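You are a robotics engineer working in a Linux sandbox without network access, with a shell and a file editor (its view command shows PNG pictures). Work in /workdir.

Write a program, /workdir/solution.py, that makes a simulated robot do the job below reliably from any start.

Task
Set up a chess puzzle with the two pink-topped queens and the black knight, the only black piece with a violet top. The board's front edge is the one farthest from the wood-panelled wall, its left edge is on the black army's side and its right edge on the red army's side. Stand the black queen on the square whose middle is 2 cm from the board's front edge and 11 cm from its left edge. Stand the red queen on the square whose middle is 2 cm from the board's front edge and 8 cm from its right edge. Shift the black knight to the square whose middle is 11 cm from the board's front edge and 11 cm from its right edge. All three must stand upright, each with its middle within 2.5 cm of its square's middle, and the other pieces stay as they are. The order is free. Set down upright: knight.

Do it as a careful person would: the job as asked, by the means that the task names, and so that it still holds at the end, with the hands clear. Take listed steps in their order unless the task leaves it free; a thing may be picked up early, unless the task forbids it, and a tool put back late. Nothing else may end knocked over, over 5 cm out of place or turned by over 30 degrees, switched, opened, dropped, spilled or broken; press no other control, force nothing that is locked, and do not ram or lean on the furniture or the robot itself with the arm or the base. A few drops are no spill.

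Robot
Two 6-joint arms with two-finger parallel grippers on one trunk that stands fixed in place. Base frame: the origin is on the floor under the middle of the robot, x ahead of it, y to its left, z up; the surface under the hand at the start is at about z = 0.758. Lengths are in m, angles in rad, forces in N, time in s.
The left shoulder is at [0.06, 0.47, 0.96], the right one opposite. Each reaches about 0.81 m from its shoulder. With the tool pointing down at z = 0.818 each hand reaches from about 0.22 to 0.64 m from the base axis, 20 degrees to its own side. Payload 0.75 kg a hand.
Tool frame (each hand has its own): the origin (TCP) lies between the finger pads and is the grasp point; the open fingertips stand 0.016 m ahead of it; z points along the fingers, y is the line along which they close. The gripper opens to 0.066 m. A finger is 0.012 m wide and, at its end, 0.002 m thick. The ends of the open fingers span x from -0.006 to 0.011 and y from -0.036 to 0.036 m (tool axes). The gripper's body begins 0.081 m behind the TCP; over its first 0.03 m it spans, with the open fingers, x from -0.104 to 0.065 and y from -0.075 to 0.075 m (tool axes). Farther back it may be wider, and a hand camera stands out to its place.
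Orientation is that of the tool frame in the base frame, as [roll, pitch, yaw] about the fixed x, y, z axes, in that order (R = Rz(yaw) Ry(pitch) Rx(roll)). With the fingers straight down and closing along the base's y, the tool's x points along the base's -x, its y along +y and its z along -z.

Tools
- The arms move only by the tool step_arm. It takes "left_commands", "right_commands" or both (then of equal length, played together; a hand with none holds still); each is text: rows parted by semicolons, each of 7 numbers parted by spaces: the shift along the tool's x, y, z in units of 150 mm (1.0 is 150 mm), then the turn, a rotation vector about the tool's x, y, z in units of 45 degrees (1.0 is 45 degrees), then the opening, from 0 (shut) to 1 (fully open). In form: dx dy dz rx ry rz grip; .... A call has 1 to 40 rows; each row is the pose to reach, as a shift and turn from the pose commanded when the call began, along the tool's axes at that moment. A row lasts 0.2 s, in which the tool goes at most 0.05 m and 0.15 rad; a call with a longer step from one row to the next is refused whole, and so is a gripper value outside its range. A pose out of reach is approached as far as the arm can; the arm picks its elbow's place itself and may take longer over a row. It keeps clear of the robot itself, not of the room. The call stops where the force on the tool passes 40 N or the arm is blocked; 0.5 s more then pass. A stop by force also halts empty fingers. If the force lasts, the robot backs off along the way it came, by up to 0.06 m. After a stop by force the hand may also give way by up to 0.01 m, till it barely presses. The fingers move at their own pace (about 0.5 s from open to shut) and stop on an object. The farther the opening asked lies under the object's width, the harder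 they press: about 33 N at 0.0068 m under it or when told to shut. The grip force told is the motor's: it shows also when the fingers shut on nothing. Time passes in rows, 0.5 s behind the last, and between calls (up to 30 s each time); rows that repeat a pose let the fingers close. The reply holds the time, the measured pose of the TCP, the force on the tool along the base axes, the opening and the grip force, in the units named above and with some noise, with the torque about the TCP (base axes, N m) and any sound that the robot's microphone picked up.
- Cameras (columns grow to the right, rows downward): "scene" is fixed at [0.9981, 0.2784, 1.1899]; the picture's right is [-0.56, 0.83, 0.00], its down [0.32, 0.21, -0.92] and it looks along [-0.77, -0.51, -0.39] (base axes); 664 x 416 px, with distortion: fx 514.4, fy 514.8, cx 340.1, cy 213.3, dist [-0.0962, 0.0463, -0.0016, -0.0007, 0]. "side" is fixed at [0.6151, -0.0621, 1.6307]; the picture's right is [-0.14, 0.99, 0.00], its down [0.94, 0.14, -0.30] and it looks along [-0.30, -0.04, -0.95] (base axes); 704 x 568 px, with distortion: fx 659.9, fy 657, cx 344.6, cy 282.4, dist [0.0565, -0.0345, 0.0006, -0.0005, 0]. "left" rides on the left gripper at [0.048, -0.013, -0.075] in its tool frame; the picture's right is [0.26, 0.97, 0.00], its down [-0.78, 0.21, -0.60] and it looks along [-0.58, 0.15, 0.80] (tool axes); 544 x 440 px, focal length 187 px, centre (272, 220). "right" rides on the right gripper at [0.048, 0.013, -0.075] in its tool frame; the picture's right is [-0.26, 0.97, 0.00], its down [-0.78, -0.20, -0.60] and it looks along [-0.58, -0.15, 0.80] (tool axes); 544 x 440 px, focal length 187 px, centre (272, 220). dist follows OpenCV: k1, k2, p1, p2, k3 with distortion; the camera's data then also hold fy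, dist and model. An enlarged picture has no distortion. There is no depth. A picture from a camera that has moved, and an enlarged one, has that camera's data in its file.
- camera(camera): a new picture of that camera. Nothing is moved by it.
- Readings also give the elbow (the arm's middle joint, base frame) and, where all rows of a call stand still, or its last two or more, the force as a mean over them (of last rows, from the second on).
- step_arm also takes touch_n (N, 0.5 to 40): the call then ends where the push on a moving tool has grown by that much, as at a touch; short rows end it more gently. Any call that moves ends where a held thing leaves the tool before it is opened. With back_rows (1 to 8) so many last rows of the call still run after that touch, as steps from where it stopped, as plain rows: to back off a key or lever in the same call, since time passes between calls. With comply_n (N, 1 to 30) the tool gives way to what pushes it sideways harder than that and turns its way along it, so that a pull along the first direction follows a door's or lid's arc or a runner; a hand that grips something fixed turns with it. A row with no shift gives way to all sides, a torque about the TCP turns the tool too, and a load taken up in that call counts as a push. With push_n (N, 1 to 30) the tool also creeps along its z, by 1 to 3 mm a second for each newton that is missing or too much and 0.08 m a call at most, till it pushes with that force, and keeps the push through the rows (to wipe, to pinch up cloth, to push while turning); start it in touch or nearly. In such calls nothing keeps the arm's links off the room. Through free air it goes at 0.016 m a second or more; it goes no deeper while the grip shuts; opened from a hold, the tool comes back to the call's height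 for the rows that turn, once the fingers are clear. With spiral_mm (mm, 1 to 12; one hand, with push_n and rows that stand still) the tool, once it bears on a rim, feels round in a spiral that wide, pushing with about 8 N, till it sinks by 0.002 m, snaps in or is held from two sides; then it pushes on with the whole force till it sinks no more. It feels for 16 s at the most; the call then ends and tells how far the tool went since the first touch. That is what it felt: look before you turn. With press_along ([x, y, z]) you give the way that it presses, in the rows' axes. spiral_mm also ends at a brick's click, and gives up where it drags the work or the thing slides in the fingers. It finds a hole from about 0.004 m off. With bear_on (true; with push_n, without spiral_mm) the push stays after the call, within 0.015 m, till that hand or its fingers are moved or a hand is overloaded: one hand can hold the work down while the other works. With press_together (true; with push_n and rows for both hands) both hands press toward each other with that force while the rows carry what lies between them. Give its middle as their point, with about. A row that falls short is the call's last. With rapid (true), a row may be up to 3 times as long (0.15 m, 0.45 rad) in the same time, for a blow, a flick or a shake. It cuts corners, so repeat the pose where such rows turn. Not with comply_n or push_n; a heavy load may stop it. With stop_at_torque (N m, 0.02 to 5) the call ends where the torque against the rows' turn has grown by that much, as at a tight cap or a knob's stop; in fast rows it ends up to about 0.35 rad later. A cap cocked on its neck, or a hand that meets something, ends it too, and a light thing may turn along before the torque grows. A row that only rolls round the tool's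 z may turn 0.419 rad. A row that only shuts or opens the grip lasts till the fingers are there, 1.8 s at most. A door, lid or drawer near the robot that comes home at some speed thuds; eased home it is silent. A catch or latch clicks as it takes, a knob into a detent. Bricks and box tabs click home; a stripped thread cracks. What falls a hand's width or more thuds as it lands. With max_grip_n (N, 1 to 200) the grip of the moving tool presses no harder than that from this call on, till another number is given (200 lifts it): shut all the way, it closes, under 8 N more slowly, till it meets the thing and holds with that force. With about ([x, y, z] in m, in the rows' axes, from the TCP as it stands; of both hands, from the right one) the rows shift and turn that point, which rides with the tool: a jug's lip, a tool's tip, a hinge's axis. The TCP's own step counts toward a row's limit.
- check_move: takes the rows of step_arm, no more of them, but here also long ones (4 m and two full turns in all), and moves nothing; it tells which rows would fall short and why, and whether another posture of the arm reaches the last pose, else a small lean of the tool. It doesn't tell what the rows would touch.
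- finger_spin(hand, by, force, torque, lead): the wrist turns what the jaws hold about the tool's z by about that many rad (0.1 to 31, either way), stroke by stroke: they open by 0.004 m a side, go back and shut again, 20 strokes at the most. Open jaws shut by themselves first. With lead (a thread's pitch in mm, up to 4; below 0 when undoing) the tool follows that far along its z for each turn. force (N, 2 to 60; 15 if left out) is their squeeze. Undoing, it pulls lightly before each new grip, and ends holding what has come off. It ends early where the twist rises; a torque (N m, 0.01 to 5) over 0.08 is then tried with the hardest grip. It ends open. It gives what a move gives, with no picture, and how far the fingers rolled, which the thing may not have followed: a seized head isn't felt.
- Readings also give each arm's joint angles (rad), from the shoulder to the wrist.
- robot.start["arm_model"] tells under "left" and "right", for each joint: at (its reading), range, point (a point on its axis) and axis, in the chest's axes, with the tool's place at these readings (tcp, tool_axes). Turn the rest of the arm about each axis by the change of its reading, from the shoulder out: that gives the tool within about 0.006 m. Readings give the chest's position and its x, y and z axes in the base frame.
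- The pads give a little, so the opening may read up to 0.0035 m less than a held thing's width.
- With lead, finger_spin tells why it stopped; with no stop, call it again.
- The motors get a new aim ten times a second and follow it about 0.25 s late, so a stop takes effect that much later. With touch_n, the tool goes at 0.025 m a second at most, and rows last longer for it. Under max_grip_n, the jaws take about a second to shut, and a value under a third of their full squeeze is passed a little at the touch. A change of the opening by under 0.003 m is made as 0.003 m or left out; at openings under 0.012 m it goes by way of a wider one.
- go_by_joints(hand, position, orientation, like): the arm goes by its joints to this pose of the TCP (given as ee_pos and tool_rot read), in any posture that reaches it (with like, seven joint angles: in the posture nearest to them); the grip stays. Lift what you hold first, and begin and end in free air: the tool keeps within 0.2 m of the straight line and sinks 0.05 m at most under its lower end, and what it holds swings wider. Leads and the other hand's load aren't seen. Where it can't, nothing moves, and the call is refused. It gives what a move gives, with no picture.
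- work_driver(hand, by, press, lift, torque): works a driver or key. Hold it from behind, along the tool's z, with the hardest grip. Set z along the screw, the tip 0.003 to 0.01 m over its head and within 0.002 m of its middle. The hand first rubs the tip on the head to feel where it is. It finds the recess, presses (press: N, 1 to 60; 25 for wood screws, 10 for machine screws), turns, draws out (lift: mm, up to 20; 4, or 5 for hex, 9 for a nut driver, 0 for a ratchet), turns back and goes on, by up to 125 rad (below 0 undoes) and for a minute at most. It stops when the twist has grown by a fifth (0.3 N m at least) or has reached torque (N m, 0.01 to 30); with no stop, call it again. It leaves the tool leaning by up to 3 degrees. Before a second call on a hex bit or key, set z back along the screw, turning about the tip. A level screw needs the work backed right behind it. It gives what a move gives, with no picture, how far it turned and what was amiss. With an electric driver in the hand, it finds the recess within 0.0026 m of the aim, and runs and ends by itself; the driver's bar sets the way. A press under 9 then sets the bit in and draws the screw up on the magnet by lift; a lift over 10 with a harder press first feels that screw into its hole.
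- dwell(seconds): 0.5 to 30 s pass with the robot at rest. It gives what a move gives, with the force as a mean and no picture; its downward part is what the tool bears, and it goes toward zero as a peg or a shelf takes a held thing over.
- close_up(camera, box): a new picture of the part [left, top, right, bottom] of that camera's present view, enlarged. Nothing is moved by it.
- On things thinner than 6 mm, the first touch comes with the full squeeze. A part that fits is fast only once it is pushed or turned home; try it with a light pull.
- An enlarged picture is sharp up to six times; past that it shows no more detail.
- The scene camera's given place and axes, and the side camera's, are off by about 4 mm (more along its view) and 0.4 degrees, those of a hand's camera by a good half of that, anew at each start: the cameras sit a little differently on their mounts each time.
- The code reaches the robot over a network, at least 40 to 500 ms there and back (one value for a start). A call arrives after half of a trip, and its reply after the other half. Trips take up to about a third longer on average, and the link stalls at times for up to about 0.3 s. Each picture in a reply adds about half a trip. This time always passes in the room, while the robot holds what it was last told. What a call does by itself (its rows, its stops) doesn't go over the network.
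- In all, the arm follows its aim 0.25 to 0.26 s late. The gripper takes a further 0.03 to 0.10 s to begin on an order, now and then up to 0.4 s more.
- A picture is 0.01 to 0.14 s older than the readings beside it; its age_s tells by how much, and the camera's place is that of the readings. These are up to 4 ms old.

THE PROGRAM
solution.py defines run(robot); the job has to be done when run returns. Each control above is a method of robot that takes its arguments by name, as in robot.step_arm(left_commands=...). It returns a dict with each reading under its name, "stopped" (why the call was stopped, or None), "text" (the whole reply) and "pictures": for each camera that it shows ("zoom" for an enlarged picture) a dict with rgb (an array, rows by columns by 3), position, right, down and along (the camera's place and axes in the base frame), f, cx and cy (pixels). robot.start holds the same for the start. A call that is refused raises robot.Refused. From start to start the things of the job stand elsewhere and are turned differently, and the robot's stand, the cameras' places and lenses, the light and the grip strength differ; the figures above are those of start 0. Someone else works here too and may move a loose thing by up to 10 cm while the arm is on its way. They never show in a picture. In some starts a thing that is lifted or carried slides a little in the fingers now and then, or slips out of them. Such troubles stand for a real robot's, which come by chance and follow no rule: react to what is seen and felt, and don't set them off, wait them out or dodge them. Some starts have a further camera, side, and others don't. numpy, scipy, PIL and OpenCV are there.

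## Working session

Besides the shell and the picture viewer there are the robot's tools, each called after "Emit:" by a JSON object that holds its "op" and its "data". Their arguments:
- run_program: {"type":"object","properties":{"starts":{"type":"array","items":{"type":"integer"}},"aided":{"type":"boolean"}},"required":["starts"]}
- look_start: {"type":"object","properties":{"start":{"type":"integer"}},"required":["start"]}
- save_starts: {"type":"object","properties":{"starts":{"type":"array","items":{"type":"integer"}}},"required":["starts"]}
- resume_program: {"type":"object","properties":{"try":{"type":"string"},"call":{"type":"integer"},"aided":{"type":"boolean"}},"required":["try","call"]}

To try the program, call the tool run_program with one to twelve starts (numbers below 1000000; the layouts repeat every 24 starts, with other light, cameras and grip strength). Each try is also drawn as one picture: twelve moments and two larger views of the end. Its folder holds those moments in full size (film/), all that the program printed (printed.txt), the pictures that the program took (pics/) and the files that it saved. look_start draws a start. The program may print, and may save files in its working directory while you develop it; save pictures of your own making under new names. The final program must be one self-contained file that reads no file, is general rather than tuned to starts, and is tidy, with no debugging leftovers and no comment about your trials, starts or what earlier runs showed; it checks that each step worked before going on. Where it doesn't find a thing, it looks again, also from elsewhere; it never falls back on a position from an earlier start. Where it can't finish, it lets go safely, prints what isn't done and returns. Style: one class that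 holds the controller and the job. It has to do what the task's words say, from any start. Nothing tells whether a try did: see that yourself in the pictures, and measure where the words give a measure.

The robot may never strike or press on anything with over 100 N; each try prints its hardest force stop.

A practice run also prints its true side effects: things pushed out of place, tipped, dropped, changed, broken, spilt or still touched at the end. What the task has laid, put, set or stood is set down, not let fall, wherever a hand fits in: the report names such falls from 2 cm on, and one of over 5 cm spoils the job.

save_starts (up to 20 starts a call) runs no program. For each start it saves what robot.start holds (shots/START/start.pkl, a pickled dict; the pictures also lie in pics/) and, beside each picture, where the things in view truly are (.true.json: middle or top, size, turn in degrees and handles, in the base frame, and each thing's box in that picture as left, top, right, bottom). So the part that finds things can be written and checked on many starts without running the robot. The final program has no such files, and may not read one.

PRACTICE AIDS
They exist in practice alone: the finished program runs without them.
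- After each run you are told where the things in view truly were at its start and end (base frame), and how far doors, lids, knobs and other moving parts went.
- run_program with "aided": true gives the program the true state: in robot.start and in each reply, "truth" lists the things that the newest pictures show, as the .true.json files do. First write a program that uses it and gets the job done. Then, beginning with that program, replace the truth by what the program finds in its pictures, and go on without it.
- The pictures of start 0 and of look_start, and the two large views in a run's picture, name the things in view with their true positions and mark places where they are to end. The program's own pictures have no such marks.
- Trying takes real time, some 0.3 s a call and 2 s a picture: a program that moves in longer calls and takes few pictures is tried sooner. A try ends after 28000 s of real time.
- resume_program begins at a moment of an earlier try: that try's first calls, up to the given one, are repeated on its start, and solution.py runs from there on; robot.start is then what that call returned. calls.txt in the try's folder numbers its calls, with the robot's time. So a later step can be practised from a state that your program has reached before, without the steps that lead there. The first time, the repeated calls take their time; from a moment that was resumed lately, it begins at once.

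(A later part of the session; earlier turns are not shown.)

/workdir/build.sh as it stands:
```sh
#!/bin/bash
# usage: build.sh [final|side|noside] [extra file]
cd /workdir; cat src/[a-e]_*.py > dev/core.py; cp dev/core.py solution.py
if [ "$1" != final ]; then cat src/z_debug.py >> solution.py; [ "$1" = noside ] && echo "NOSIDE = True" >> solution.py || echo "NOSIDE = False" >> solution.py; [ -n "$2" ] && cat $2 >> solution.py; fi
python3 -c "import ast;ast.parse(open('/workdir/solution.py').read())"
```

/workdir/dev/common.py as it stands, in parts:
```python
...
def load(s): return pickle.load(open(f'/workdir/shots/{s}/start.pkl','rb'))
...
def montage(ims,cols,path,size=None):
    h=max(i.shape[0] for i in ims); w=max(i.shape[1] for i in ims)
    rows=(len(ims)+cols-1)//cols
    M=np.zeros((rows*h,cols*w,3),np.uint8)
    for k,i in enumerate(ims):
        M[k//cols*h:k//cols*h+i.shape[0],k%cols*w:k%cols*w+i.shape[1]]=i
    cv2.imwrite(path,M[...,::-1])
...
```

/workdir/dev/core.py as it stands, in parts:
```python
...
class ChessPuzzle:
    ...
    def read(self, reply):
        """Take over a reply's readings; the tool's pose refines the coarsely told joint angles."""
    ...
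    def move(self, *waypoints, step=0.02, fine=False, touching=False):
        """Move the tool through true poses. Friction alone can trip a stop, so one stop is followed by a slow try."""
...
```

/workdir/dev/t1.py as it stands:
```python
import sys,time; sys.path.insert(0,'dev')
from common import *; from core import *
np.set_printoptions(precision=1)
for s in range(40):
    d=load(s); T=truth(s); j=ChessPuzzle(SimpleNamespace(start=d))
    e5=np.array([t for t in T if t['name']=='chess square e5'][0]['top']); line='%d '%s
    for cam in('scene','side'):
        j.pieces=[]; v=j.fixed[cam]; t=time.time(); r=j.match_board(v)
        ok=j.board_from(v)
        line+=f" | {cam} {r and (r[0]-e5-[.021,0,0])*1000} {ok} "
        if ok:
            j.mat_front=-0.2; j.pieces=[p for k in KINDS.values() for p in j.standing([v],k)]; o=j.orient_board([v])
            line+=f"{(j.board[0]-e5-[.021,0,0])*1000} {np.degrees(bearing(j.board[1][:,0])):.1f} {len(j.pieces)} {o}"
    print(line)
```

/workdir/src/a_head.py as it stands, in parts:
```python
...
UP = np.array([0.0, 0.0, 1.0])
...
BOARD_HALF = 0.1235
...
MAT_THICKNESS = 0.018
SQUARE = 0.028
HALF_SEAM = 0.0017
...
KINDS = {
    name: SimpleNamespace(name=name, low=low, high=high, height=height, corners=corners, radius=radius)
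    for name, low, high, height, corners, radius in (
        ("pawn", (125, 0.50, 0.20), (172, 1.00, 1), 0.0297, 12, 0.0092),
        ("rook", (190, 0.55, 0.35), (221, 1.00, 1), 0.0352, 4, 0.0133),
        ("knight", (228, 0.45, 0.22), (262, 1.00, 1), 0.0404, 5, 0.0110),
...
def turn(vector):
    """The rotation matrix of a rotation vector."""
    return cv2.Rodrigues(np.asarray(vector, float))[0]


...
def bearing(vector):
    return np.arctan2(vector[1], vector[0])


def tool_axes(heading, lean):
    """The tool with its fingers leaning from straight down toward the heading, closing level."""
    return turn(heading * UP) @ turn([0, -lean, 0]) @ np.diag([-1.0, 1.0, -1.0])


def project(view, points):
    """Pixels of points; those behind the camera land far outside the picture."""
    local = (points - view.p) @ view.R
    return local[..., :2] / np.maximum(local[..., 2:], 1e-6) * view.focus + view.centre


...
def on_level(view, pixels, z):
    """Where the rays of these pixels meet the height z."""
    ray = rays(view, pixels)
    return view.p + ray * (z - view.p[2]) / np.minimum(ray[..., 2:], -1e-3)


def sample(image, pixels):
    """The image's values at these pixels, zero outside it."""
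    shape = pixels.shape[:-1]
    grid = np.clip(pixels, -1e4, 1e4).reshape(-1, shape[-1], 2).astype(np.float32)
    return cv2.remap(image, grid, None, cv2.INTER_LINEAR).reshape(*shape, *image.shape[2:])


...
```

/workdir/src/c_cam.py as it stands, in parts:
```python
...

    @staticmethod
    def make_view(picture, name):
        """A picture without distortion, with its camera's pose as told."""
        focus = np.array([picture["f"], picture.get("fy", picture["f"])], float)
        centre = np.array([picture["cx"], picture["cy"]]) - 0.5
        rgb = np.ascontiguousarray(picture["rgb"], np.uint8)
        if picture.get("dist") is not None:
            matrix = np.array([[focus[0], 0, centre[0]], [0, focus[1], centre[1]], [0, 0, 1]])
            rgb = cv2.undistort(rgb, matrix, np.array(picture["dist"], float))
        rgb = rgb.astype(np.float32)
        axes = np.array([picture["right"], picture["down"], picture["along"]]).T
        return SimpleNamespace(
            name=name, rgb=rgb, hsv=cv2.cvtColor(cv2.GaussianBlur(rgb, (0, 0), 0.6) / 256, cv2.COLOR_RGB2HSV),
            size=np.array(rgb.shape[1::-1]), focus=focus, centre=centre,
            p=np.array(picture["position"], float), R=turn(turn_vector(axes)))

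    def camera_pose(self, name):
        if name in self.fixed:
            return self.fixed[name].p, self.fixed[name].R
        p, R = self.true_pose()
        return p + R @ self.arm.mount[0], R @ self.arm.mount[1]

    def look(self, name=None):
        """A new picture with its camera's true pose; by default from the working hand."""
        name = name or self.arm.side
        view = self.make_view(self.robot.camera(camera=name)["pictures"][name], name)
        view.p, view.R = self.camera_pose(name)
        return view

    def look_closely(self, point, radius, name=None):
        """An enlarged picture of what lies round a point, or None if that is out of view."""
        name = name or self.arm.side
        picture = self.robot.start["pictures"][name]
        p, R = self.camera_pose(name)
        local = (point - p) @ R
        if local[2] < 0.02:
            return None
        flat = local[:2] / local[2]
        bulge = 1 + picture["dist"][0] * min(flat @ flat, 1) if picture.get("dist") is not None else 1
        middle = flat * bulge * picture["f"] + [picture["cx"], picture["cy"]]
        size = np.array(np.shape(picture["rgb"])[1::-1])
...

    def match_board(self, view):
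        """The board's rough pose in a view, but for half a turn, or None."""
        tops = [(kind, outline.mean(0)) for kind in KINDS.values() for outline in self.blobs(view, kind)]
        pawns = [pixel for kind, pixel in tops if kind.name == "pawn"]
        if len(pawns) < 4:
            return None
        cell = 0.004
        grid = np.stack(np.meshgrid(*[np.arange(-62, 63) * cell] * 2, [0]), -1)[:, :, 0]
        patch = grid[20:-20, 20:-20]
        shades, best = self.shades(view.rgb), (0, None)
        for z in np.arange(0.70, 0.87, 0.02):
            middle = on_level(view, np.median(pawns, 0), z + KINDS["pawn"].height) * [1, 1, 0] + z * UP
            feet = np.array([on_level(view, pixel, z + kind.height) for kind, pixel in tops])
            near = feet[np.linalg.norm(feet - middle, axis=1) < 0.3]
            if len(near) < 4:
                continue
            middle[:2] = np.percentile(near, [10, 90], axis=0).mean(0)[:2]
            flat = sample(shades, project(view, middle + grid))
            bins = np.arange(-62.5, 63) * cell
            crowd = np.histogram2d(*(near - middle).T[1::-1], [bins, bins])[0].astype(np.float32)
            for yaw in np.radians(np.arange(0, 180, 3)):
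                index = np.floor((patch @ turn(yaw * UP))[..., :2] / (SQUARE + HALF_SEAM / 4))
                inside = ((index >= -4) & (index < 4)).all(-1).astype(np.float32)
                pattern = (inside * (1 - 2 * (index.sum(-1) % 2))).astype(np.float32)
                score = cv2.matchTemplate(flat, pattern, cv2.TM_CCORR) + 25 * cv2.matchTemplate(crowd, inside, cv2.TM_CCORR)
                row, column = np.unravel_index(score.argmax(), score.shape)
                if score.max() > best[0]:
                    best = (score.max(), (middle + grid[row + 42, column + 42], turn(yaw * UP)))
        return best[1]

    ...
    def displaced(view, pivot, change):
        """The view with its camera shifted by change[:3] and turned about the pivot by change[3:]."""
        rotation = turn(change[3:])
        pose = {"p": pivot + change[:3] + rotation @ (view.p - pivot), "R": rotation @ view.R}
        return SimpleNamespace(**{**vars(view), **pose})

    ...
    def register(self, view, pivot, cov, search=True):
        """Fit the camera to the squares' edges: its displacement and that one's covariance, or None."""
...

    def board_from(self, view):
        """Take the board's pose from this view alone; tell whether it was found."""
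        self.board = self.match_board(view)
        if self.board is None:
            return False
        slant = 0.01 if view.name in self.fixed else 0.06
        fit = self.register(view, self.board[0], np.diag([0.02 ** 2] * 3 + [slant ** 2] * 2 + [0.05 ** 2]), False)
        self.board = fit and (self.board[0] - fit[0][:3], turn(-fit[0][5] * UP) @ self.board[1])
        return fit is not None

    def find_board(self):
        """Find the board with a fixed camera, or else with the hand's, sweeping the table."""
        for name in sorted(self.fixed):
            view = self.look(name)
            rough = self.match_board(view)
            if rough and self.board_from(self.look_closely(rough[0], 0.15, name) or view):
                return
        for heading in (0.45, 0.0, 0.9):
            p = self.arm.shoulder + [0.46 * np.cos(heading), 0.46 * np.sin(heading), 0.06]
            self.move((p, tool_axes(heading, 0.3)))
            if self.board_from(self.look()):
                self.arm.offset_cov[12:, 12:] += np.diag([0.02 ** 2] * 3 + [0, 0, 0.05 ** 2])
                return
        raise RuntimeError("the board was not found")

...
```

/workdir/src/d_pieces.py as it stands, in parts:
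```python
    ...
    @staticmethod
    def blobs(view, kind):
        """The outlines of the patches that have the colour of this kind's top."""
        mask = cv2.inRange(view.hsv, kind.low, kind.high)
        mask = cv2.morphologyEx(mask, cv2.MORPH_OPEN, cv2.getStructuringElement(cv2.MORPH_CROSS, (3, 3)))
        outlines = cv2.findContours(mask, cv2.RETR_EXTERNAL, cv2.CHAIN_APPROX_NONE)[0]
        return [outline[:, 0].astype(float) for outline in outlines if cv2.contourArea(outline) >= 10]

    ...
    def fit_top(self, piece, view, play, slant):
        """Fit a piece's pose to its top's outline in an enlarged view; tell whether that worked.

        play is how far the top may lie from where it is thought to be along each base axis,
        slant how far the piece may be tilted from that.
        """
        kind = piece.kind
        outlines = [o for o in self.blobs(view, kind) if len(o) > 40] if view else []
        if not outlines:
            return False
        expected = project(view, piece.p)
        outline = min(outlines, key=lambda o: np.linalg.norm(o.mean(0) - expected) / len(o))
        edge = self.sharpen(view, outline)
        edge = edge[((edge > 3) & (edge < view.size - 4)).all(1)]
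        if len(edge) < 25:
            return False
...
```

```bash
cd /workdir && ls runs/006_start0; cut -c1-220 runs/006_start0/log.txt
```

```text
calls.pkl
calls.txt
film
film.png
log.txt
pics
printed.txt
solution.py
2 move  [ 279.5  265.3 1110.2] hd -43 lean 9 str 440 err [-1.   0.6  1.6] gap 65.9 
4 move  [ 279.7 -265.7 1110.2] hd 43 lean 9 str 440 err [-0.3  0.6  1.8] gap 65.9 
6 register  scene [-3.2 -4.9 -2.6] [-0.1 -0.1  0. ] 
7 register  scene [0.1 0.3 0.1] [-0.1 -0.1  0. ] 
8 register  scene [1.2 1.7 1.4] [ 0.1 -0.2  0.1] 
10 move  [ 587.  -234.2  978.2] hd 24 lean 12 str 577 err [-0.9 -2.  -1.6] gap 65.9 
11 register search right [ 4.  12.1  4.6] [ 3.3 -1.8 -0.3] 
12 move  [ 621.5 -300.   937.1] hd 54 lean 15 str 572 err [ 0.1 -0.7  0.7] gap 65.9 
13 register search right [-1.5  0.9 -0.1] [-0.1  0.1  0. ] 
14 move  [ 632.9 -200.6  934.1] hd 25 lean 27 str 564 err [-0.5  0.8 -0.4] gap 65.9 
15 register search right [ 0.9 -1.   0.8] [-0.1 -0.  -0.1] 
16 move  [ 573.1 -135.8  934.7] hd 52 lean 18 str 578 err [-0.1  1.1  0.6] gap 65.9 
17 register search right [ 0.5  0.8 -0.1] [ 0.1 -0.1 -0.1] 
18 move  [ 509.1 -132.2  940.6] hd -17 lean 9 str 572 err [ 0.1 -0.  -0.1] gap 65.9 
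19 register search right [-1.4 -0.2 -0.4] [0.1 0.3 0.1] 
20 move  [416.3 -46.  941.7] hd 50 lean 6 str 560 err [-0.5  0.  -0.1] gap 65.9 
21 register search right [0.5 0.1 0.1] [ 0. -0.  0.] 
21 calibrate_mount  True [ 44.   11.2 -71.8] 
21 survey  board [ 639.1 -203.1  782.6] yaw -135.0 mat -200 n 31 off [-10.8  -4.7  -1.9  34.1 -43.   -5.3   1.1   0.8  -0.8   0.2  -3.2  -0.3  -6.9   7.8   1.3   4.7   3.1  -2.9] 
     black knight mid [ 640.5 -137.8  802.8] tilt 0.0 | err [1.5 9.2 4.8] true tilt 0
     black queen mid [496.6  32.2 767.6] tilt 0.0 | err [2.6 8.2 4.6] true tilt 0
     red queen mid [410.7 -38.1 767.6] tilt 0.0 | err [3.7 8.9 4.6] true tilt 0 (4.1s)
21 plan_upright  take [ 637.7 -141.1  817.1] hd 50 lean 33 str 569 put [ 617.3 -208.5  817.1] hd 80 lean 33 str 566 cost 3.1 gap 36 
22 move  [ 637.7 -141.1  862.1] hd 50 lean 33 str 573 err [ 0.7 -1.2 -0.8] gap 65.9 
23 register  right [-0.1 -0.1  0.3] [-0.1 -0.1  0. ] 
24 fit_top  True mid [ 640.2 -138.1  803.1] tilt 0.2 | err [1.2 8.9 5.1] true tilt 0 
24 plan_upright  take [ 637.5 -141.5  817.5] hd 51 lean 33 str 570 put [ 617.4 -208.5  817.1] hd 81 lean 33 str 569 cost 3.1 gap 36 
25 move  [ 637.5 -141.5  849.5] hd 51 lean 33 str 572 err [ 1.  -1.3 -0.4] gap 36.0 
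26 register  right [-0.1 -0.2 -0.2] [ 0. -0. -0.] 
27 fit_top  True mid [ 639.8 -138.7  803.4] tilt 0.2 | err [0.8 8.3 5.4] true tilt 0 
28 move fine [ 637.2 -142.   845.7] hd 51 lean 33 str 572 err [-0.3  1.6  1.2] gap 36.0 
29 move fine [ 637.2 -142.   845.7] hd 51 lean 33 str 572 err [ 0.3 -0.8  0.3] gap 36.0 
30 move  [ 637.2 -142.   825.7] hd 51 lean 33 str 570 err [-1.3  1.9  0.5] gap 36.0 
31 register  right [-0.3 -0.1  0. ] [-0.  0.  0.] 
32 fit_top  True mid [ 639.5 -138.8  803.4] tilt 0.1 | err [0.5 8.2 5.4] true tilt 0 
33 move fine [ 636.8 -142.1  817.7] hd 51 lean 33 str 570 err [ 1.5 -2.   2.2] gap 36.0 
34 move fine [ 636.8 -142.1  817.7] hd 51 lean 33 str 570 err [-0.3  0.9  0.8] gap 36.0 
35 move fine [ 636.8 -142.1  817.7] hd 51 lean 33 str 570 err [-0.8 -1.  -1.9] gap 36.0 
36 set_opening  gap 18.6 
37 fit_top  True mid [ 639.2 -137.8  803.7] tilt 0.4 | err [1.2 8.2 4.7] true tilt 0 
37 measure_held  [-9.1  0.7 -2.9] axis [-55.2  -0.8 -83.4] 
38 move fine [ 635.9 -143.   830.4] hd 51 lean 34 str 565 err [-0.3 -1.  -4.3] gap 18.6 
39 fit_top  True mid [ 638.3 -139.   813.3] tilt 1.5 | err [1.3 8.  4.3] true tilt 1 
39 measure_held  [-9.   0.7 -3. ] axis [-55.4  -0.9 -83.3] 
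39 route  n 13 z [829.6 829.6 829.5 829.5] 
40 move  [ 618.  -210.1  829.5] hd 81 lean 34 str 568 err [-0.1  0.  -0.6] gap 18.6 
41 fit_top  True mid [ 617.8 -204.3  816.2] tilt 0.4 | err [0.8 6.7 4.2] true tilt 0 
41 measure_held  [-8.9  0.8 -3.1] axis [-55.5  -0.9 -83.2] 
42 register  right [-0.   0.7  0.7] [-0.1  0.  -0. ] 
43 move fine [ 618.3 -209.9  820.5] hd 81 lean 33 str 569 err [ 0.8 -0.4  2.6] gap 18.6 
44 fit_top  True mid [ 619.4 -204.4  810.3] tilt 0.7 | err [1.4 7.6 5.3] true tilt 1 
44 measure_held  [-9.   0.7 -2.9] axis [-55.4  -0.7 -83.3] 
45 register  right [-0.   0.1 -0.5] [-0.1  0.   0. ] 
46 move fine touching [ 617.6 -210.   814.6] hd 81 lean 33 str 564 err [0.2 1.9 2.8] gap 18.6 
47 fit_top  True mid [ 618.2 -202.3  804.6] tilt 1.2 | err [1.2 7.7 5.6] true tilt 1 
47 measure_held  [-8.9  0.8 -3. ] axis [-55.5  -0.8 -83.2] 
48 set_opening  gap 35.6 
49 move fine [ 617.2 -209.2  825.6] hd 80 lean 34 str 562 err [-1.  -0.4 -3.9] gap 35.6 
50 move  [ 617.2 -209.2  853.6] hd 80 lean 34 str 564 err [-1.1  0.7 -4.4] gap 35.6 
51 register  right [ 0.   0.1 -0.1] [-0.  0. -0.] 
52 fit_top  True mid [ 619.6 -201.   802.9] tilt 0.2 | err [1.6 9.  4.9] true tilt 0 
52 plan_upright  take [495.6  28.  784.7] hd 77 lean 33 str 569 put [ 575.7 -123.3  822.7] hd 35 lean 33 str 517 cost 0.8 gap 35 
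53 move  [495.6  28.  829.7] hd 77 lean 33 str 570 err [-1.5  1.2  2.4] gap 35.6 
54 register  None 
55 fit_top  True mid [496.1  30.6 769.1] tilt 0.3 | err [2.1 6.6 6.1] true tilt 0 
55 plan_upright  take [494.7  27.2 786.4] hd 70 lean 30 str 569 put [ 576.2 -122.9  822.9] hd 34 lean 30 str 527 cost 0.6 gap 35 
56 move  [494.7  27.2 818.4] hd 70 lean 30 str 570 err [-0.   1.4  2.2] gap 35.6 
57 register  None 
58 fit_top  True mid [495.5  30.8 769. ] tilt 0.5 | err [1.5 6.8 6. ] true tilt 0 
59 move fine [494.   27.4 814.3] hd 70 lean 30 str 569 err [ 1.4 -0.   1.4] gap 35.6 
60 move fine [494.   27.4 814.3] hd 70 lean 30 str 569 err [-0.2 -0.8 -1.1] gap 35.6 
61 move fine [494.   27.4 814.3] hd 70 lean 30 str 569 err [-0.1 -0.3 -0.4] gap 35.6 
62 move  [494.   27.4 794.3] hd 70 lean 30 str 569 err [ 0.1 -0.2 -1.2] gap 35.6 
63 register  None 
64 fit_top  True mid [496.1  31.2 767.6] tilt 0.5 | err [2.1 7.2 4.6] true tilt 0 
65 move fine [494.6  27.8 784.9] hd 70 lean 30 str 570 err [0.2 1.3 3.8] gap 35.6 
66 move fine [494.6  27.8 784.9] hd 70 lean 30 str 570 err [ 0.4 -1.3 -0.7] gap 35.6 
67 move fine [494.6  27.8 784.9] hd 70 lean 30 str 570 err [-0.5 -0.2 -0.2] gap 35.6 
68 set_opening  gap 17.4 
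69 fit_top  True mid [495.9  31.4 767.9] tilt 0.7 | err [1.9 6.4 4.9] true tilt 0 
69 measure_held  [-6.6  0.  -2.8] axis [-52.5  -0.1 -85.1] 
70 move fine [494.3  27.6 799. ] hd 69 lean 32 str 564 err [-0.2 -2.  -4.6] gap 17.4 
71 fit_top  True mid [495.3  29.  777. ] tilt 2.2 | err [2.3 7.  5. ] true tilt 2 
71 measure_held  [-6.7  0.  -2.7] axis [-52.4  -0.1 -85.2] 
71 route  n 30 z [799.  799.  816.9 816.9 816.9 816.9 836.8 836.8] 
72 move  [ 575.6 -123.3  836.8] hd 34 lean 32 str 522 err [ 0.9 -0.4 -2.6] gap 17.4 
73 fit_top  True mid [ 580.5 -121.   816.9] tilt 0.8 | err [0.5 8.  4.9] true tilt 0 
73 measure_held  [-6.8  0.2 -2.5] axis [-51.2   0.7 -85.9] 
74 register  right [0.8 0.1 0.4] [ 0.1 -0.1  0. ] 
75 move fine [ 574.9 -123.5  827.9] hd 34 lean 32 str 520 err [0.3 1.  2.6] gap 17.4 
76 fit_top  True mid [ 578.7 -120.1  813.5] tilt 0.8 | err [0.7 7.9 5.5] true tilt 1 
76 measure_held  [-6.5  0.1 -3. ] axis [-52.1  -0.1 -85.4] 
77 register  right [-0.   0.2  0. ] [0. 0. 0.] 
78 move fine touching [ 575.4 -123.4  821.6] hd 34 lean 32 str 518 err [ 0.7 -0.7  1.7] gap 17.4 
79 fit_top  True mid [ 580.  -121.4  806.5] tilt 3.2 | err [1.  7.6 5.5] true tilt 3 
79 measure_held  [-6.4  0.1 -3.1] axis [-52.3   0.  -85.2] 
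80 set_opening  gap 34.3 
81 move fine [ 576.  -124.1  835.3] hd 34 lean 35 str 512 err [-2.7 -1.5 -5.8] gap 34.3 
82 move  [ 576.  -124.1  863.3] hd 34 lean 35 str 515 err [1.3 0.9 0.2] gap 34.3 
83 register  right [ 0.2 -0.1 -0. ] [ 0.  -0.1  0. ] 
84 fit_top  True mid [ 580.6 -120.6  808. ] tilt 0.4 | err [-0.4  7.4  7. ] true tilt 0 
84 plan_upright  take [412.9 -37.2 785.2] hd 24 lean 3 str 549 put [ 540.4 -162.8  823.2] hd 54 lean 3 str 567 cost 0.3 gap 35 (1.8s)
85 move  [412.9 -37.2 830.2] hd 24 lean 3 str 553 err [-0.7  1.7  2.2] gap 34.3 
86 register  right [-0.4 -0.3 -0. ] [-0.  -0.  -0.1] 
87 fit_top  True mid [409.4 -37.8 770.4] tilt 0.1 | err [2.4 9.2 7.4] true tilt 0 
87 plan_upright  take [411.6 -36.9 788.1] hd 23 lean 3 str 549 put [ 540.2 -162.7  823.2] hd 59 lean 3 str 567 cost 0.3 gap 35 (1.9s)
88 move  [411.6 -36.9 820.1] hd 23 lean 3 str 551 err [-1.  -0.5  1.3] gap 34.3 
89 register  None 
90 fit_top  True mid [409.3 -37.9 770.6] tilt 0.1 | err [2.3 9.1 7.6] true tilt 0 
91 move fine [411.5 -37.  816.3] hd 23 lean 3 str 551 err [0.2 2.3 2.9] gap 34.3 
92 move fine [411.5 -37.  816.3] hd 23 lean 3 str 551 err [-0.7  1.   0.3] gap 34.3 
93 move fine [411.5 -37.  816.3] hd 23 lean 3 str 551 err [-1.2 -0.  -1.8] gap 34.3 
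94 move  [411.5 -37.  796.3] hd 23 lean 3 str 549 err [0.1 0.9 0.7] gap 34.3 
95 register  None 
96 fit_top  True mid [408.9 -38.  769.8] tilt 0.1 | err [1.9 9.  6.8] true tilt 0 
97 move fine [411.  -37.1 787.4] hd 23 lean 3 str 549 err [1.4 1.4 2.6] gap 34.3 
98 move fine [411.  -37.1 787.4] hd 23 lean 3 str 549 err [-0.  -0.  -0.6] gap 34.3 
99 set_opening  gap 17.4 
100 fit_top  True mid [415.4 -48.3 754.3] tilt 25.0 | err [ 8.4 -1.3 -8.7] true tilt 0 
100 measure_held  [-6.  -4.7 12.3] axis [-34.2  32.4 -88.2] 
101 move fine [410.5 -37.6 801.1] hd 23 lean 4 str 545 err [-1.5 -0.7 -2.7] gap 17.4 
102 fit_top  False mid [413.  -49.8 765.8] tilt 26.8 | err [  8.   -1.8 -10.2] true tilt 2 
102 measure_held RAISED the piece is not seen in the fingers
Traceback (most recent call last):
  File "solution.py", line 1136, in run
    try: job.run()
         ~~~~~~~^^
  File "solution.py", line 1071, in run
    self.pick(piece, plan)
    ~~~~~~~~~^^^^^^^^^^^^^
  File "solution.py", line 1025, in pick
    self.measure_held()
    ~~~~~~~~~~~~~~~~~^^
  File "solution.py", line 1126, in g
    try: r = f(s, *a, **k)
             ~^^^^^^^^^^^^
  File "solution.py", line 1005, in measure_held
    raise RuntimeError("the piece is not seen in the fingers")
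RuntimeError: the piece is not seen in the fingers
```

View /workdir/runs/006_start0/film.png

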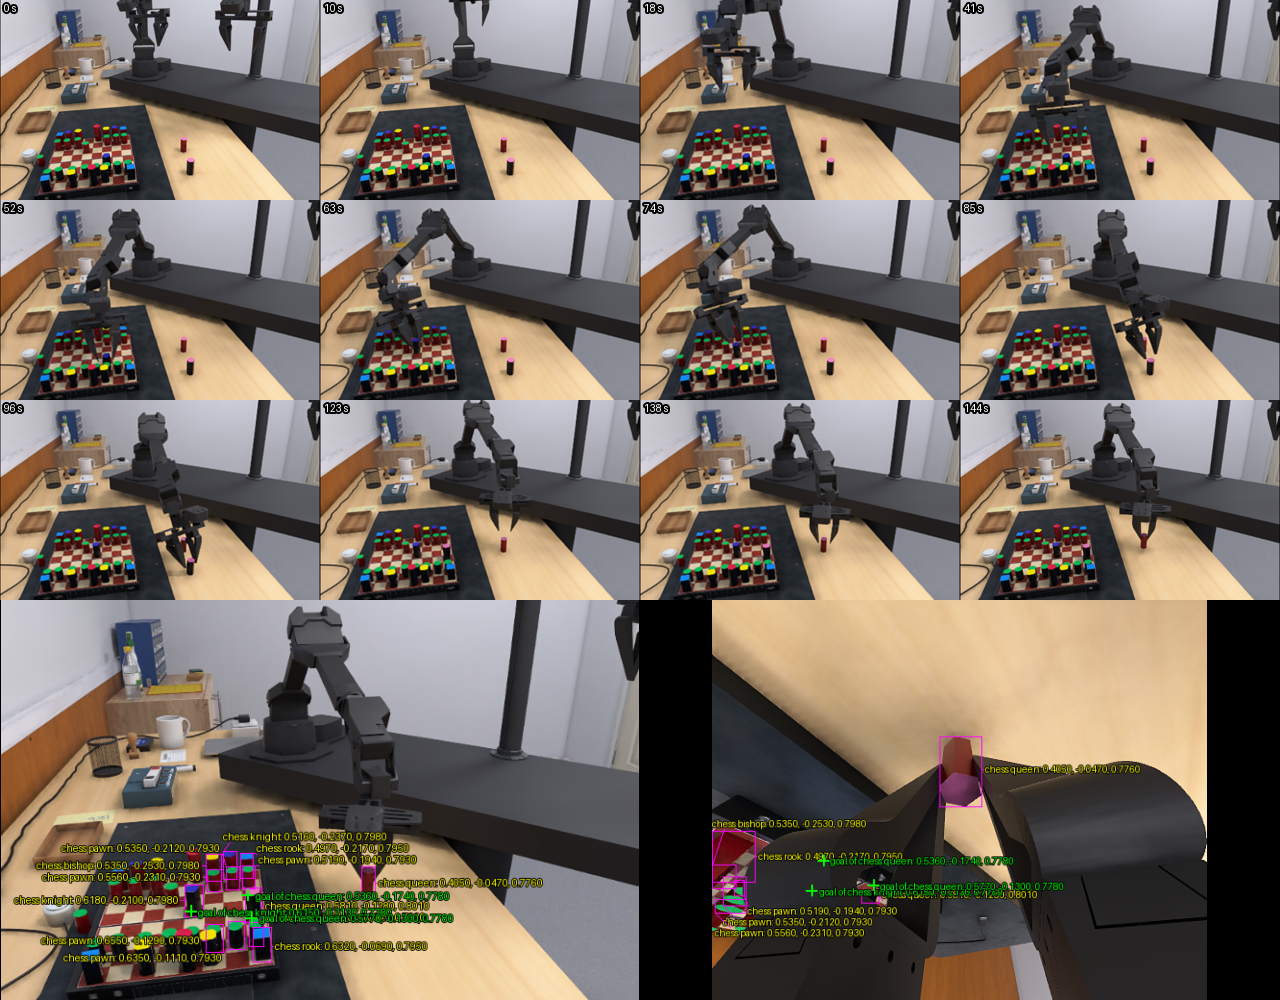

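```bash
cd /workdir && cat >> dev/common.py <<'E'
def calls(run):
    st,C=pickle.load(open(f'/workdir/runs/{run}/calls.pkl','rb'))
    return st,C
def pic(C,n):
    "picture of 1-based call n"
    p=list(C[n-1][2]['pictures'].values())[0]
    return dict(p,rgb=cv2.imdecode(p['rgb'],1))
E
cat > dev/show.py <<'E'
import sys; sys.path.insert(0,'/workdir/dev')
from common import *
st,C=calls(sys.argv[1]); ns=[int(a) for a in sys.argv[2:]]
ims=[]
for n in ns:
    im=pic(C,n)['rgb']; s=400/im.shape[1] if len(ns)>4 else 600/im.shape[1]
    im=cv2.resize(im,None,fx=s,fy=s,interpolation=cv2.INTER_AREA); cv2.putText(im,str(n),(4,16),0,0.55,(0,255,255),2); ims.append(im)
montage(ims,3 if len(ns)>4 else min(2,len(ns)),'/workdir/view/s.png')
E
python3 dev/show.py 006_start0 32 37 69 96 100 102; python3 - <<'E'
import sys; sys.path.insert(0,'/workdir/dev')
from common import *
st,C=calls('006_start0')
for n in (37,69,96,100,102):
    im=pic(C,n)['rgb']; h=cv2.cvtColor(cv2.GaussianBlur(im.astype(np.float32),(0,0),2)/256,cv2.COLOR_RGB2HSV)
    print(n,[tuple(np.round(h[y,272],2)) for y in (100,150,200,220,260,300)])
E
```

```text
37 [(np.float32(102.63), np.float32(0.13), np.float32(0.09)), (np.float32(186.9), np.float32(0.49), np.float32(0.07)), (np.float32(239.97), np.float32(0.69), np.float32(0.72)), (np.float32(240.85), np.float32(0.7), np.float32(0.8)), (np.float32(188.62), np.float32(0.29), np.float32(0.12)), (np.float32(55.49), np.float32(0.6), np.float32(0.68))]
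69 [(np.float32(28.9), np.float32(0.28), np.float32(0.09)), (np.float32(325.93), np.float32(0.13), np.float32(0.03)), (np.float32(325.16), np.float32(0.5), np.float32(0.79)), (np.float32(325.41), np.float32(0.49), np.float32(0.84)), (np.float32(40.02), np.float32(0.28), np.float32(0.99)), (np.float32(38.2), np.float32(0.3), np.float32(0.99))]
96 [(np.float32(9.56), np.float32(0.66), np.float32(0.48)), (np.float32(323.67), np.float32(0.52), np.float32(0.59)), (np.float32(324.56), np.float32(0.51), np.float32(0.6)), (np.float32(324.55), np.float32(0.51), np.float32(0.61)), (np.float32(322.66), np.float32(0.51), np.float32(0.59)), (np.float32(32.51), np.float32(0.38), np.float32(0.87))]
100 [(np.float32(7.83), np.float32(0.69), np.float32(0.41)), (np.float32(324.12), np.float32(0.51), np.float32(0.47)), (np.float32(323.49), np.float32(0.52), np.float32(0.42)), (np.float32(325.21), np.float32(0.53), np.float32(0.36)), (np.float32(324.83), np.float32(0.54), np.float32(0.32)), (np.float32(32.5), np.float32(0.39), np.float32(0.82))]
102 [(np.float32(7.07), np.float32(0.7), np.float32(0.43)), (np.float32(342.05), np.float32(0.58), np.float32(0.49)), (np.float32(323.48), np.float32(0.52), np.float32(0.47)), (np.float32(323.18), np.float32(0.52), np.float32(0.46)), (np.float32(325.67), np.float32(0.53), np.float32(0.4)), (np.float32(325.62), np.float32(0.54), np.float32(0.35))]
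```

View /workdir/view/s.png

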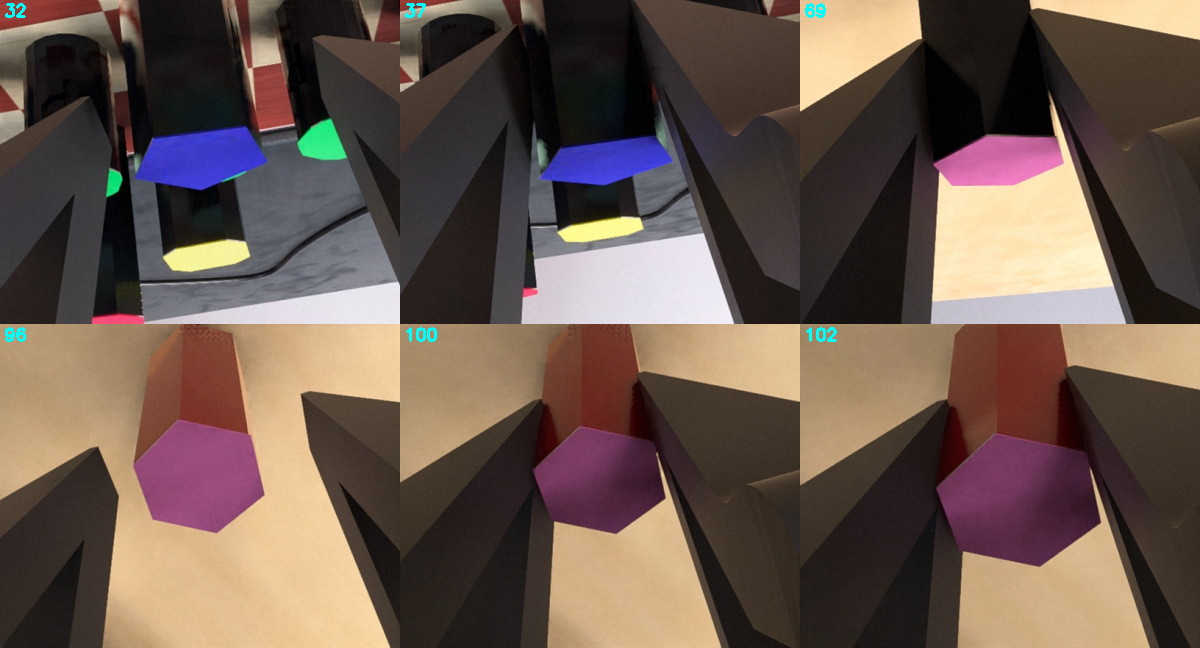

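```bash
cd /workdir && python3 - <<'E'
import re
def sub(path, old, new):
    s=open(path).read(); assert s.count(old)==1,(path,old,s.count(old)); open(path,'w').write(s.replace(old,new))
def method(path,name,new):
    s=open(path).read()
    m=re.search(r'(    @staticmethod\n)?    def %s\(.*?(?=\n    (def |@|# ---)|\n\ndef |\Z)'%name,s,re.S); assert m,name
    open(path,'w').write(s[:m.start()]+new.strip('\n')+'\n'+s[m.end():])
open('dev/ed.py','w').write('''import re
def sub(path, old, new):
    path='/workdir/src/'+path; s=open(path).read(); assert s.count(old)==1,(path,old,s.count(old)); open(path,'w').write(s.replace(old,new))
def method(path,name,new):
    path='/workdir/src/'+path; s=open(path).read()
    m=re.search(r'(    @staticmethod\\n)?    def %s\\(.*?(?=\\n    (def |@|# ---)|\\n\\ndef |\\Z)'%name,s,re.S); assert m,name
    tail=s[m.end():]
    if not new.strip(): open(path,'w').write(s[:m.start()]+tail.lstrip('\\n')); return
    open(path,'w').write(s[:m.start()]+new.strip('\\n')+'\\n'+tail)
''')
E
python3 - <<'E'
import sys; sys.path.insert(0,'/workdir/dev')
from ed import *
method('c_cam.py','match_board','''
    @staticmethod
    def feet(view, z):
        """For each speck that has the colour of a top, where its piece would stand at the height z."""
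        feet = [np.zeros((0, 3))]
        for kind in KINDS.values():
            _, _, boxes, middles = cv2.connectedComponentsWithStats(cv2.inRange(view.hsv, kind.low, kind.high))
            tops = on_level(view, middles[1:], z + kind.height)
            width = boxes[1:, 2:4].max(1) * ((tops - view.p) @ view.R[:, 2]) / view.focus[0]
            feet.append(tops[(width > 0.009) & (width < 0.035) & (boxes[1:, 4] > 2)] - kind.height * UP)
        return np.vstack(feet)

    def crowd(self, view, z):
        """The middle of the densest crowd of pieces at the height z, or None."""
        feet = self.feet(view, z)
        near = np.linalg.norm(feet[:, None] - feet, axis=-1) < 2.2 * BOARD_HALF
        if near.sum(1).max(initial=0) < 8:
            return None
        return np.percentile(feet[near[near.sum(1).argmax()]], [10, 90], axis=0).mean(0)

    def match_board(self, view, levels):
        """The board's rough pose in a view, but for half a turn, or None."""
        cell = 0.004
        grid = np.stack(np.meshgrid(*[np.arange(-62, 63) * cell] * 2, [0]), -1)[:, :, 0]
        bins = np.arange(-62.5, 63) * cell
        templates = []
        for yaw in np.radians(np.arange(0, 180, 3)):
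            index = np.floor((grid[20:-20, 20:-20] @ turn(yaw * UP))[..., :2] / (SQUARE + HALF_SEAM / 4))
            inside = (np.abs(index + 0.5) < 4).all(-1)
            chequer, home_ranks = 1 - 2 * (index.sum(-1) % 2), np.abs(index[..., 0] + 0.5) > 2
            templates.append((yaw, (inside[..., None] * np.dstack([chequer, 10 + 20 * home_ranks])).astype(np.float32)))
        shades, best = self.shades(view.rgb), (0, None)
        for z in levels:
            middle = self.crowd(view, z)
            if middle is None:
                continue
            pieces = np.histogram2d(*(self.feet(view, z) - middle).T[1::-1], [bins, bins])[0]
            plan = np.dstack([sample(shades, project(view, middle + grid)), pieces]).astype(np.float32)
            for yaw, template in templates:
                _, score, _, (column, row) = cv2.minMaxLoc(cv2.matchTemplate(plan, template, cv2.TM_CCORR))
                if score > best[0]:
                    best = (score, (middle + grid[row + 42, column + 42], turn(yaw * UP)))
        return best[1]
''')
method('c_cam.py','board_from','''
    def board_from(self, view):
        """Take the board's pose from this view alone; tell whether it was found."""
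        slant = 0.01 if view.name in self.fixed else 0.06
        cov = np.diag([0.02 ** 2] * 3 + [slant ** 2] * 2 + [0.05 ** 2])
        levels, seen = WORK_LEVELS, view
        for _ in range(2):
            self.board = self.match_board(seen, levels)
            fit = self.board and self.register(seen, self.board[0], cov, False)
            if not fit:
                self.board = None
                return False
            levels, seen = self.board[0][2:], self.displaced(seen, self.board[0], fit[0])
        back = view.R @ seen.R.T
        self.board = (view.p + back @ (self.board[0] - seen.p), turn(bearing(back @ self.board[1][:, 0]) * UP))
        return True
''')
method('c_cam.py','find_board','''
    def board_seen_by(self, name):
        middle = self.crowd(self.look(name), WORK_LEVELS.mean())
        view = None if middle is None else self.look_closely(middle, 0.18, name)
        return view is not None and self.board_from(view)

    def find_board(self):
        """Find the board with a fixed camera, or else with the hand's, sweeping the table."""
        if any(self.board_seen_by(name) for name in sorted(self.fixed)):
            return
        for heading in (0.45, 0.0, 0.9):
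            p = self.arm.shoulder + [0.46 * np.cos(heading), 0.46 * np.sin(heading), 0.06]
            self.move((p, tool_axes(heading, 0.3)))
            if self.board_seen_by(self.arm.side):
                self.arm.offset_cov[12:, 12:] += np.diag([0.02 ** 2] * 3 + [0, 0, 0.05 ** 2])
                return
        raise RuntimeError("the board was not found")
''')
sub('a_head.py','''SQUARE = 0.028''','''WORK_LEVELS = np.arange(0.70, 0.87, 0.02)
SQUARE = 0.028''')
sub('d_pieces.py','''    def blobs(view, kind):
        """The outlines of the patches that have the colour of this kind's top."""
        mask = cv2.inRange(view.hsv, kind.low, kind.high)
''','''    def blobs(view, kind, shaded=False):
        """The outlines of the patches that have the colour of this kind's top, if need be also in deep shade."""
        mask = cv2.inRange(view.hsv, kind.low, kind.high)
        if shaded:
            mask |= cv2.inRange(view.hsv, (kind.low[0], max(0.4, kind.low[1]), 0.11), kind.high)
''')
sub('d_pieces.py','self.blobs(view, kind) if len(o) > 40]','self.blobs(view, kind, shaded=True) if len(o) > 40]')
E
cd /workdir; ./build.sh noside; sed -i 's/r=j.match_board(v)/r=j.crowd(v,0.78); r=None if r is None else [r]/' dev/t1.py; time python3 dev/t1.py
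```

```text
0  | scene [-9.3 15.7  2. ] True [1.8 8.2 3.2] -135.0 29 True | side [-40.9   8.5   2. ] True [-2.5  3.6 -2.7] 45.0 26 False
1  | scene [-18.8  11.1   2. ] True [-9.5  5.   4. ] -135.1 25 True | side [-13.3   3.4   2. ] True [0.1 3.5 7.5] 45.1 31 False
2  | scene [-13.6   8.2   2. ] True [-2.4 -1.6 -3.5] -134.7 27 True | side [-16.    3.9   2. ] True [-3.9  0.4 -0.8] 45.0 31 False
3  | scene [-74.3  74.8   2. ] False  | side [-26.5  10.    2. ] True [ 1.9  5.1 -1. ] 44.9 27 False
4  | scene [-3.1 15.9  2. ] True [-6.5 -3.3 -6.1] -135.0 27 True | side [-10.9   4.4   2. ] True [-0.1  1.6  3.5] 45.1 28 False
5  | scene [-5.9 15.4  2. ] True [ 0.3  3.8 -1.2] -134.8 30 True | side [-12.9   0.    2. ] True [-0.3 -1.  -0.4] 44.8 31 False
6  | scene [-3.8 13.3  2. ] True [-4.8 -0.9 -2.3] -135.0 25 True | side [-6.8  7.5  2. ] True [-3.9  3.  -0.1] 45.2 27 False
7  | scene [-8.7  8.4  2. ] True [ 2.9 -0.2  2.7] -134.9 26 True | side [-11.4  10.4   2. ] True [-1.6 -0.1  1.6] 45.1 31 False
8  | scene [ 9.5 19.4  2. ] True [13.2  5.7 -1.3] -134.6 25 True | side [-16.6   5.    2. ] True [-4.6  2.6  1.3] 45.1 30 False
9  | scene [-15.7 -11.7   2. ] True [-1.1 -5.3 11.4] -134.9 24 True | side [-25.    5.5   2. ] True [ 0.8  4.1 -1.3] 44.9 29 False
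10  | scene [-19.9   5.7   2. ] False  | side [-16.2  -1.    2. ] True [ 3.5 -1.1  3. ] 44.6 30 False
11  | scene [-11.1  11.7   2. ] True [2.4 4.2 3. ] -134.9 27 True | side [-13.4  -2.8   2. ] True [-0.8  1.4  1. ] 44.9 29 False
12  | scene [-18.5   4.9   2. ] False  | side [-13.8  -6.2   2. ] True [0.2 3.4 1.2] 45.2 30 False
13  | scene [-12.8   8.3   2. ] True [-1.8  0.9 -2.2] -134.9 28 True | side [-12.4  21.5   2. ] True [-1.3  3.4  3.6] 45.0 26 False
14  | scene [-14.6   0.3   2. ] False  | side [-50.4   5.3   2. ] True [-0.9  4.1  5.2] 45.3 23 False
15  | scene [ 4.1 16.2  2. ] True [ 3.4  2.6 -6. ] -134.8 27 True | side [-18.7   2.9   2. ] True [ 1.2 11.   2.2] 45.0 31 False
16  | scene [-22.8  18.8   2. ] False  | side [-19.1  -0.9   2. ] True [-0.5  2.6  3.2] 45.2 31 False
17  | scene [-14.9  17.3   2. ] True [-4.9  8.8  2.8] -135.2 25 True | side [-20.5  -2.3   2. ] True [-1.8  2.1  5.6] 44.9 30 False
18  | scene [-19.5  31.2   2. ] False  | side [-20.9   4.4   2. ] True [-1.4  4.5  3.8] 45.3 28 False
19  | scene [-17.9  59.7   2. ] False  | side [-34.   26.9   2. ] True [-5.5  5.5  2.3] 45.2 23 False
20  | scene [-14.2 128.    2. ] False  | side [-8.1  2.5  2. ] True [4.2 4.9 1. ] 44.8 30 False
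21  | scene [-1.4 18.3  2. ] True [ 2.3  6.1 -2.3] -134.9 26 True | side [-26.2  15.8   2. ] True [-4.3  5.  -0.2] 45.3 24 False
22  | scene [-11.6  10.7   2. ] True [-2.8  1.9  1.3] -135.4 28 True | side [-34.1  48.3   2. ] True [-0.7  3.3 -0.1] 45.1 23 False
23  | scene [-18.9   5.1   2. ] True [-5.7  0.3  5. ] -134.9 26 True | side [-20.9   5.4   2. ] True [-1.8  3.1  3.5] 44.9 30 False
24  | scene [ -3.6 -35.8   2. ] False  | side [-15.5  -0.1   2. ] True [-3.1  3.   3. ] 45.0 31 False
25  | scene [-13.4   0.7   2. ] True [-2.3 -1.8  5.7] -135.3 22 True | side [-10.5  49.5   2. ] True [-1.8  0.6  4.7] 45.1 24 False
26  | scene [-41.7  57.9   2. ] False  | side [-22.4   0.    2. ] True [-9.3  1.8 -2.8] 44.8 31 False
27  | scene [-17.5   2.8   2. ] True [0.6 7.6 8.3] -135.0 23 True | side [-39.4  46.7   2. ] True [-0.1  0.5  0. ] 44.9 23 False
28  | scene [-1.8 22.7  2. ] True [ 4.9  5.7 -4.6] -134.8 29 True | side [-20.7  23.5   2. ] True [0.5 3.8 1.7] 45.0 26 False
29  | scene [-39.3 107.7   2. ] False  | side [-38.8  29.2   2. ] True [-0.3  2.8  3.1] 45.4 23 False
30  | scene [-47.6  75.3   2. ] False  | side [-17.4   1.2   2. ] True [-2.1  4.2 -3. ] 45.2 30 False
31  | scene [ 4.8 10.6  2. ] True [10.7  0.9  0.7] -134.9 28 True | side [-29.6   4.8   2. ] True [-4.2  3.6  3. ] 45.0 31 False
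32  | scene [-8.1 15.   2. ] True [0.4 3.9 0.7] -135.1 28 True | side [-42.6   6.3   2. ] True [ 2.5  2.4 -2. ] 45.1 24 False
33  | scene [-10.3   8.1   2. ] True [3.3 3.  5.6] -135.1 29 True | side [-8.5 35.4  2. ] True [ 1.4 -1.2 -0.4] 44.8 24 False
34  | scene [-6.2  5.1  2. ] True [ 3.5 -2.5  2.5] -134.4 27 True | side [-40.9  24.    2. ] True [-1.1  3.3 -3.2] 44.9 23 False
35  | scene [-24.3   6.9   2. ] True [-3.1 -1.3 -1.1] -134.5 25 True | side [-15.8  37.3   2. ] True [-3.   3.3  0.3] 45.2 21 False
36  | scene [ 1.2 13.9  2. ] True [ 6.   2.7 -0.3] -134.7 27 True | side [-42.8   2.2   2. ] True [0.1 5.7 1.5] 45.0 24 False
37  | scene [-25.3   0.6   2. ] True [-2.6  1.9 -1.4] -134.9 15 True | side [-9.   9.3  2. ] True [ 3.   7.7 -0.2] 45.0 31 False
38  | scene [-11.6   7.5   2. ] True [0.5 4.2 2.8] -135.2 26 True | side [-16.    1.6   2. ] True [-3.2  7.4  1.1] 45.1 31 False
39  | scene [-14.8   7.3   2. ] True [2.3 3.7 7.3] -135.2 27 True | side [-28.   0.   2.] True [4.1 2.  5.4] 45.3 26 False
real	1m19.001s
user	1m21.486s
sys	0m2.003s
```

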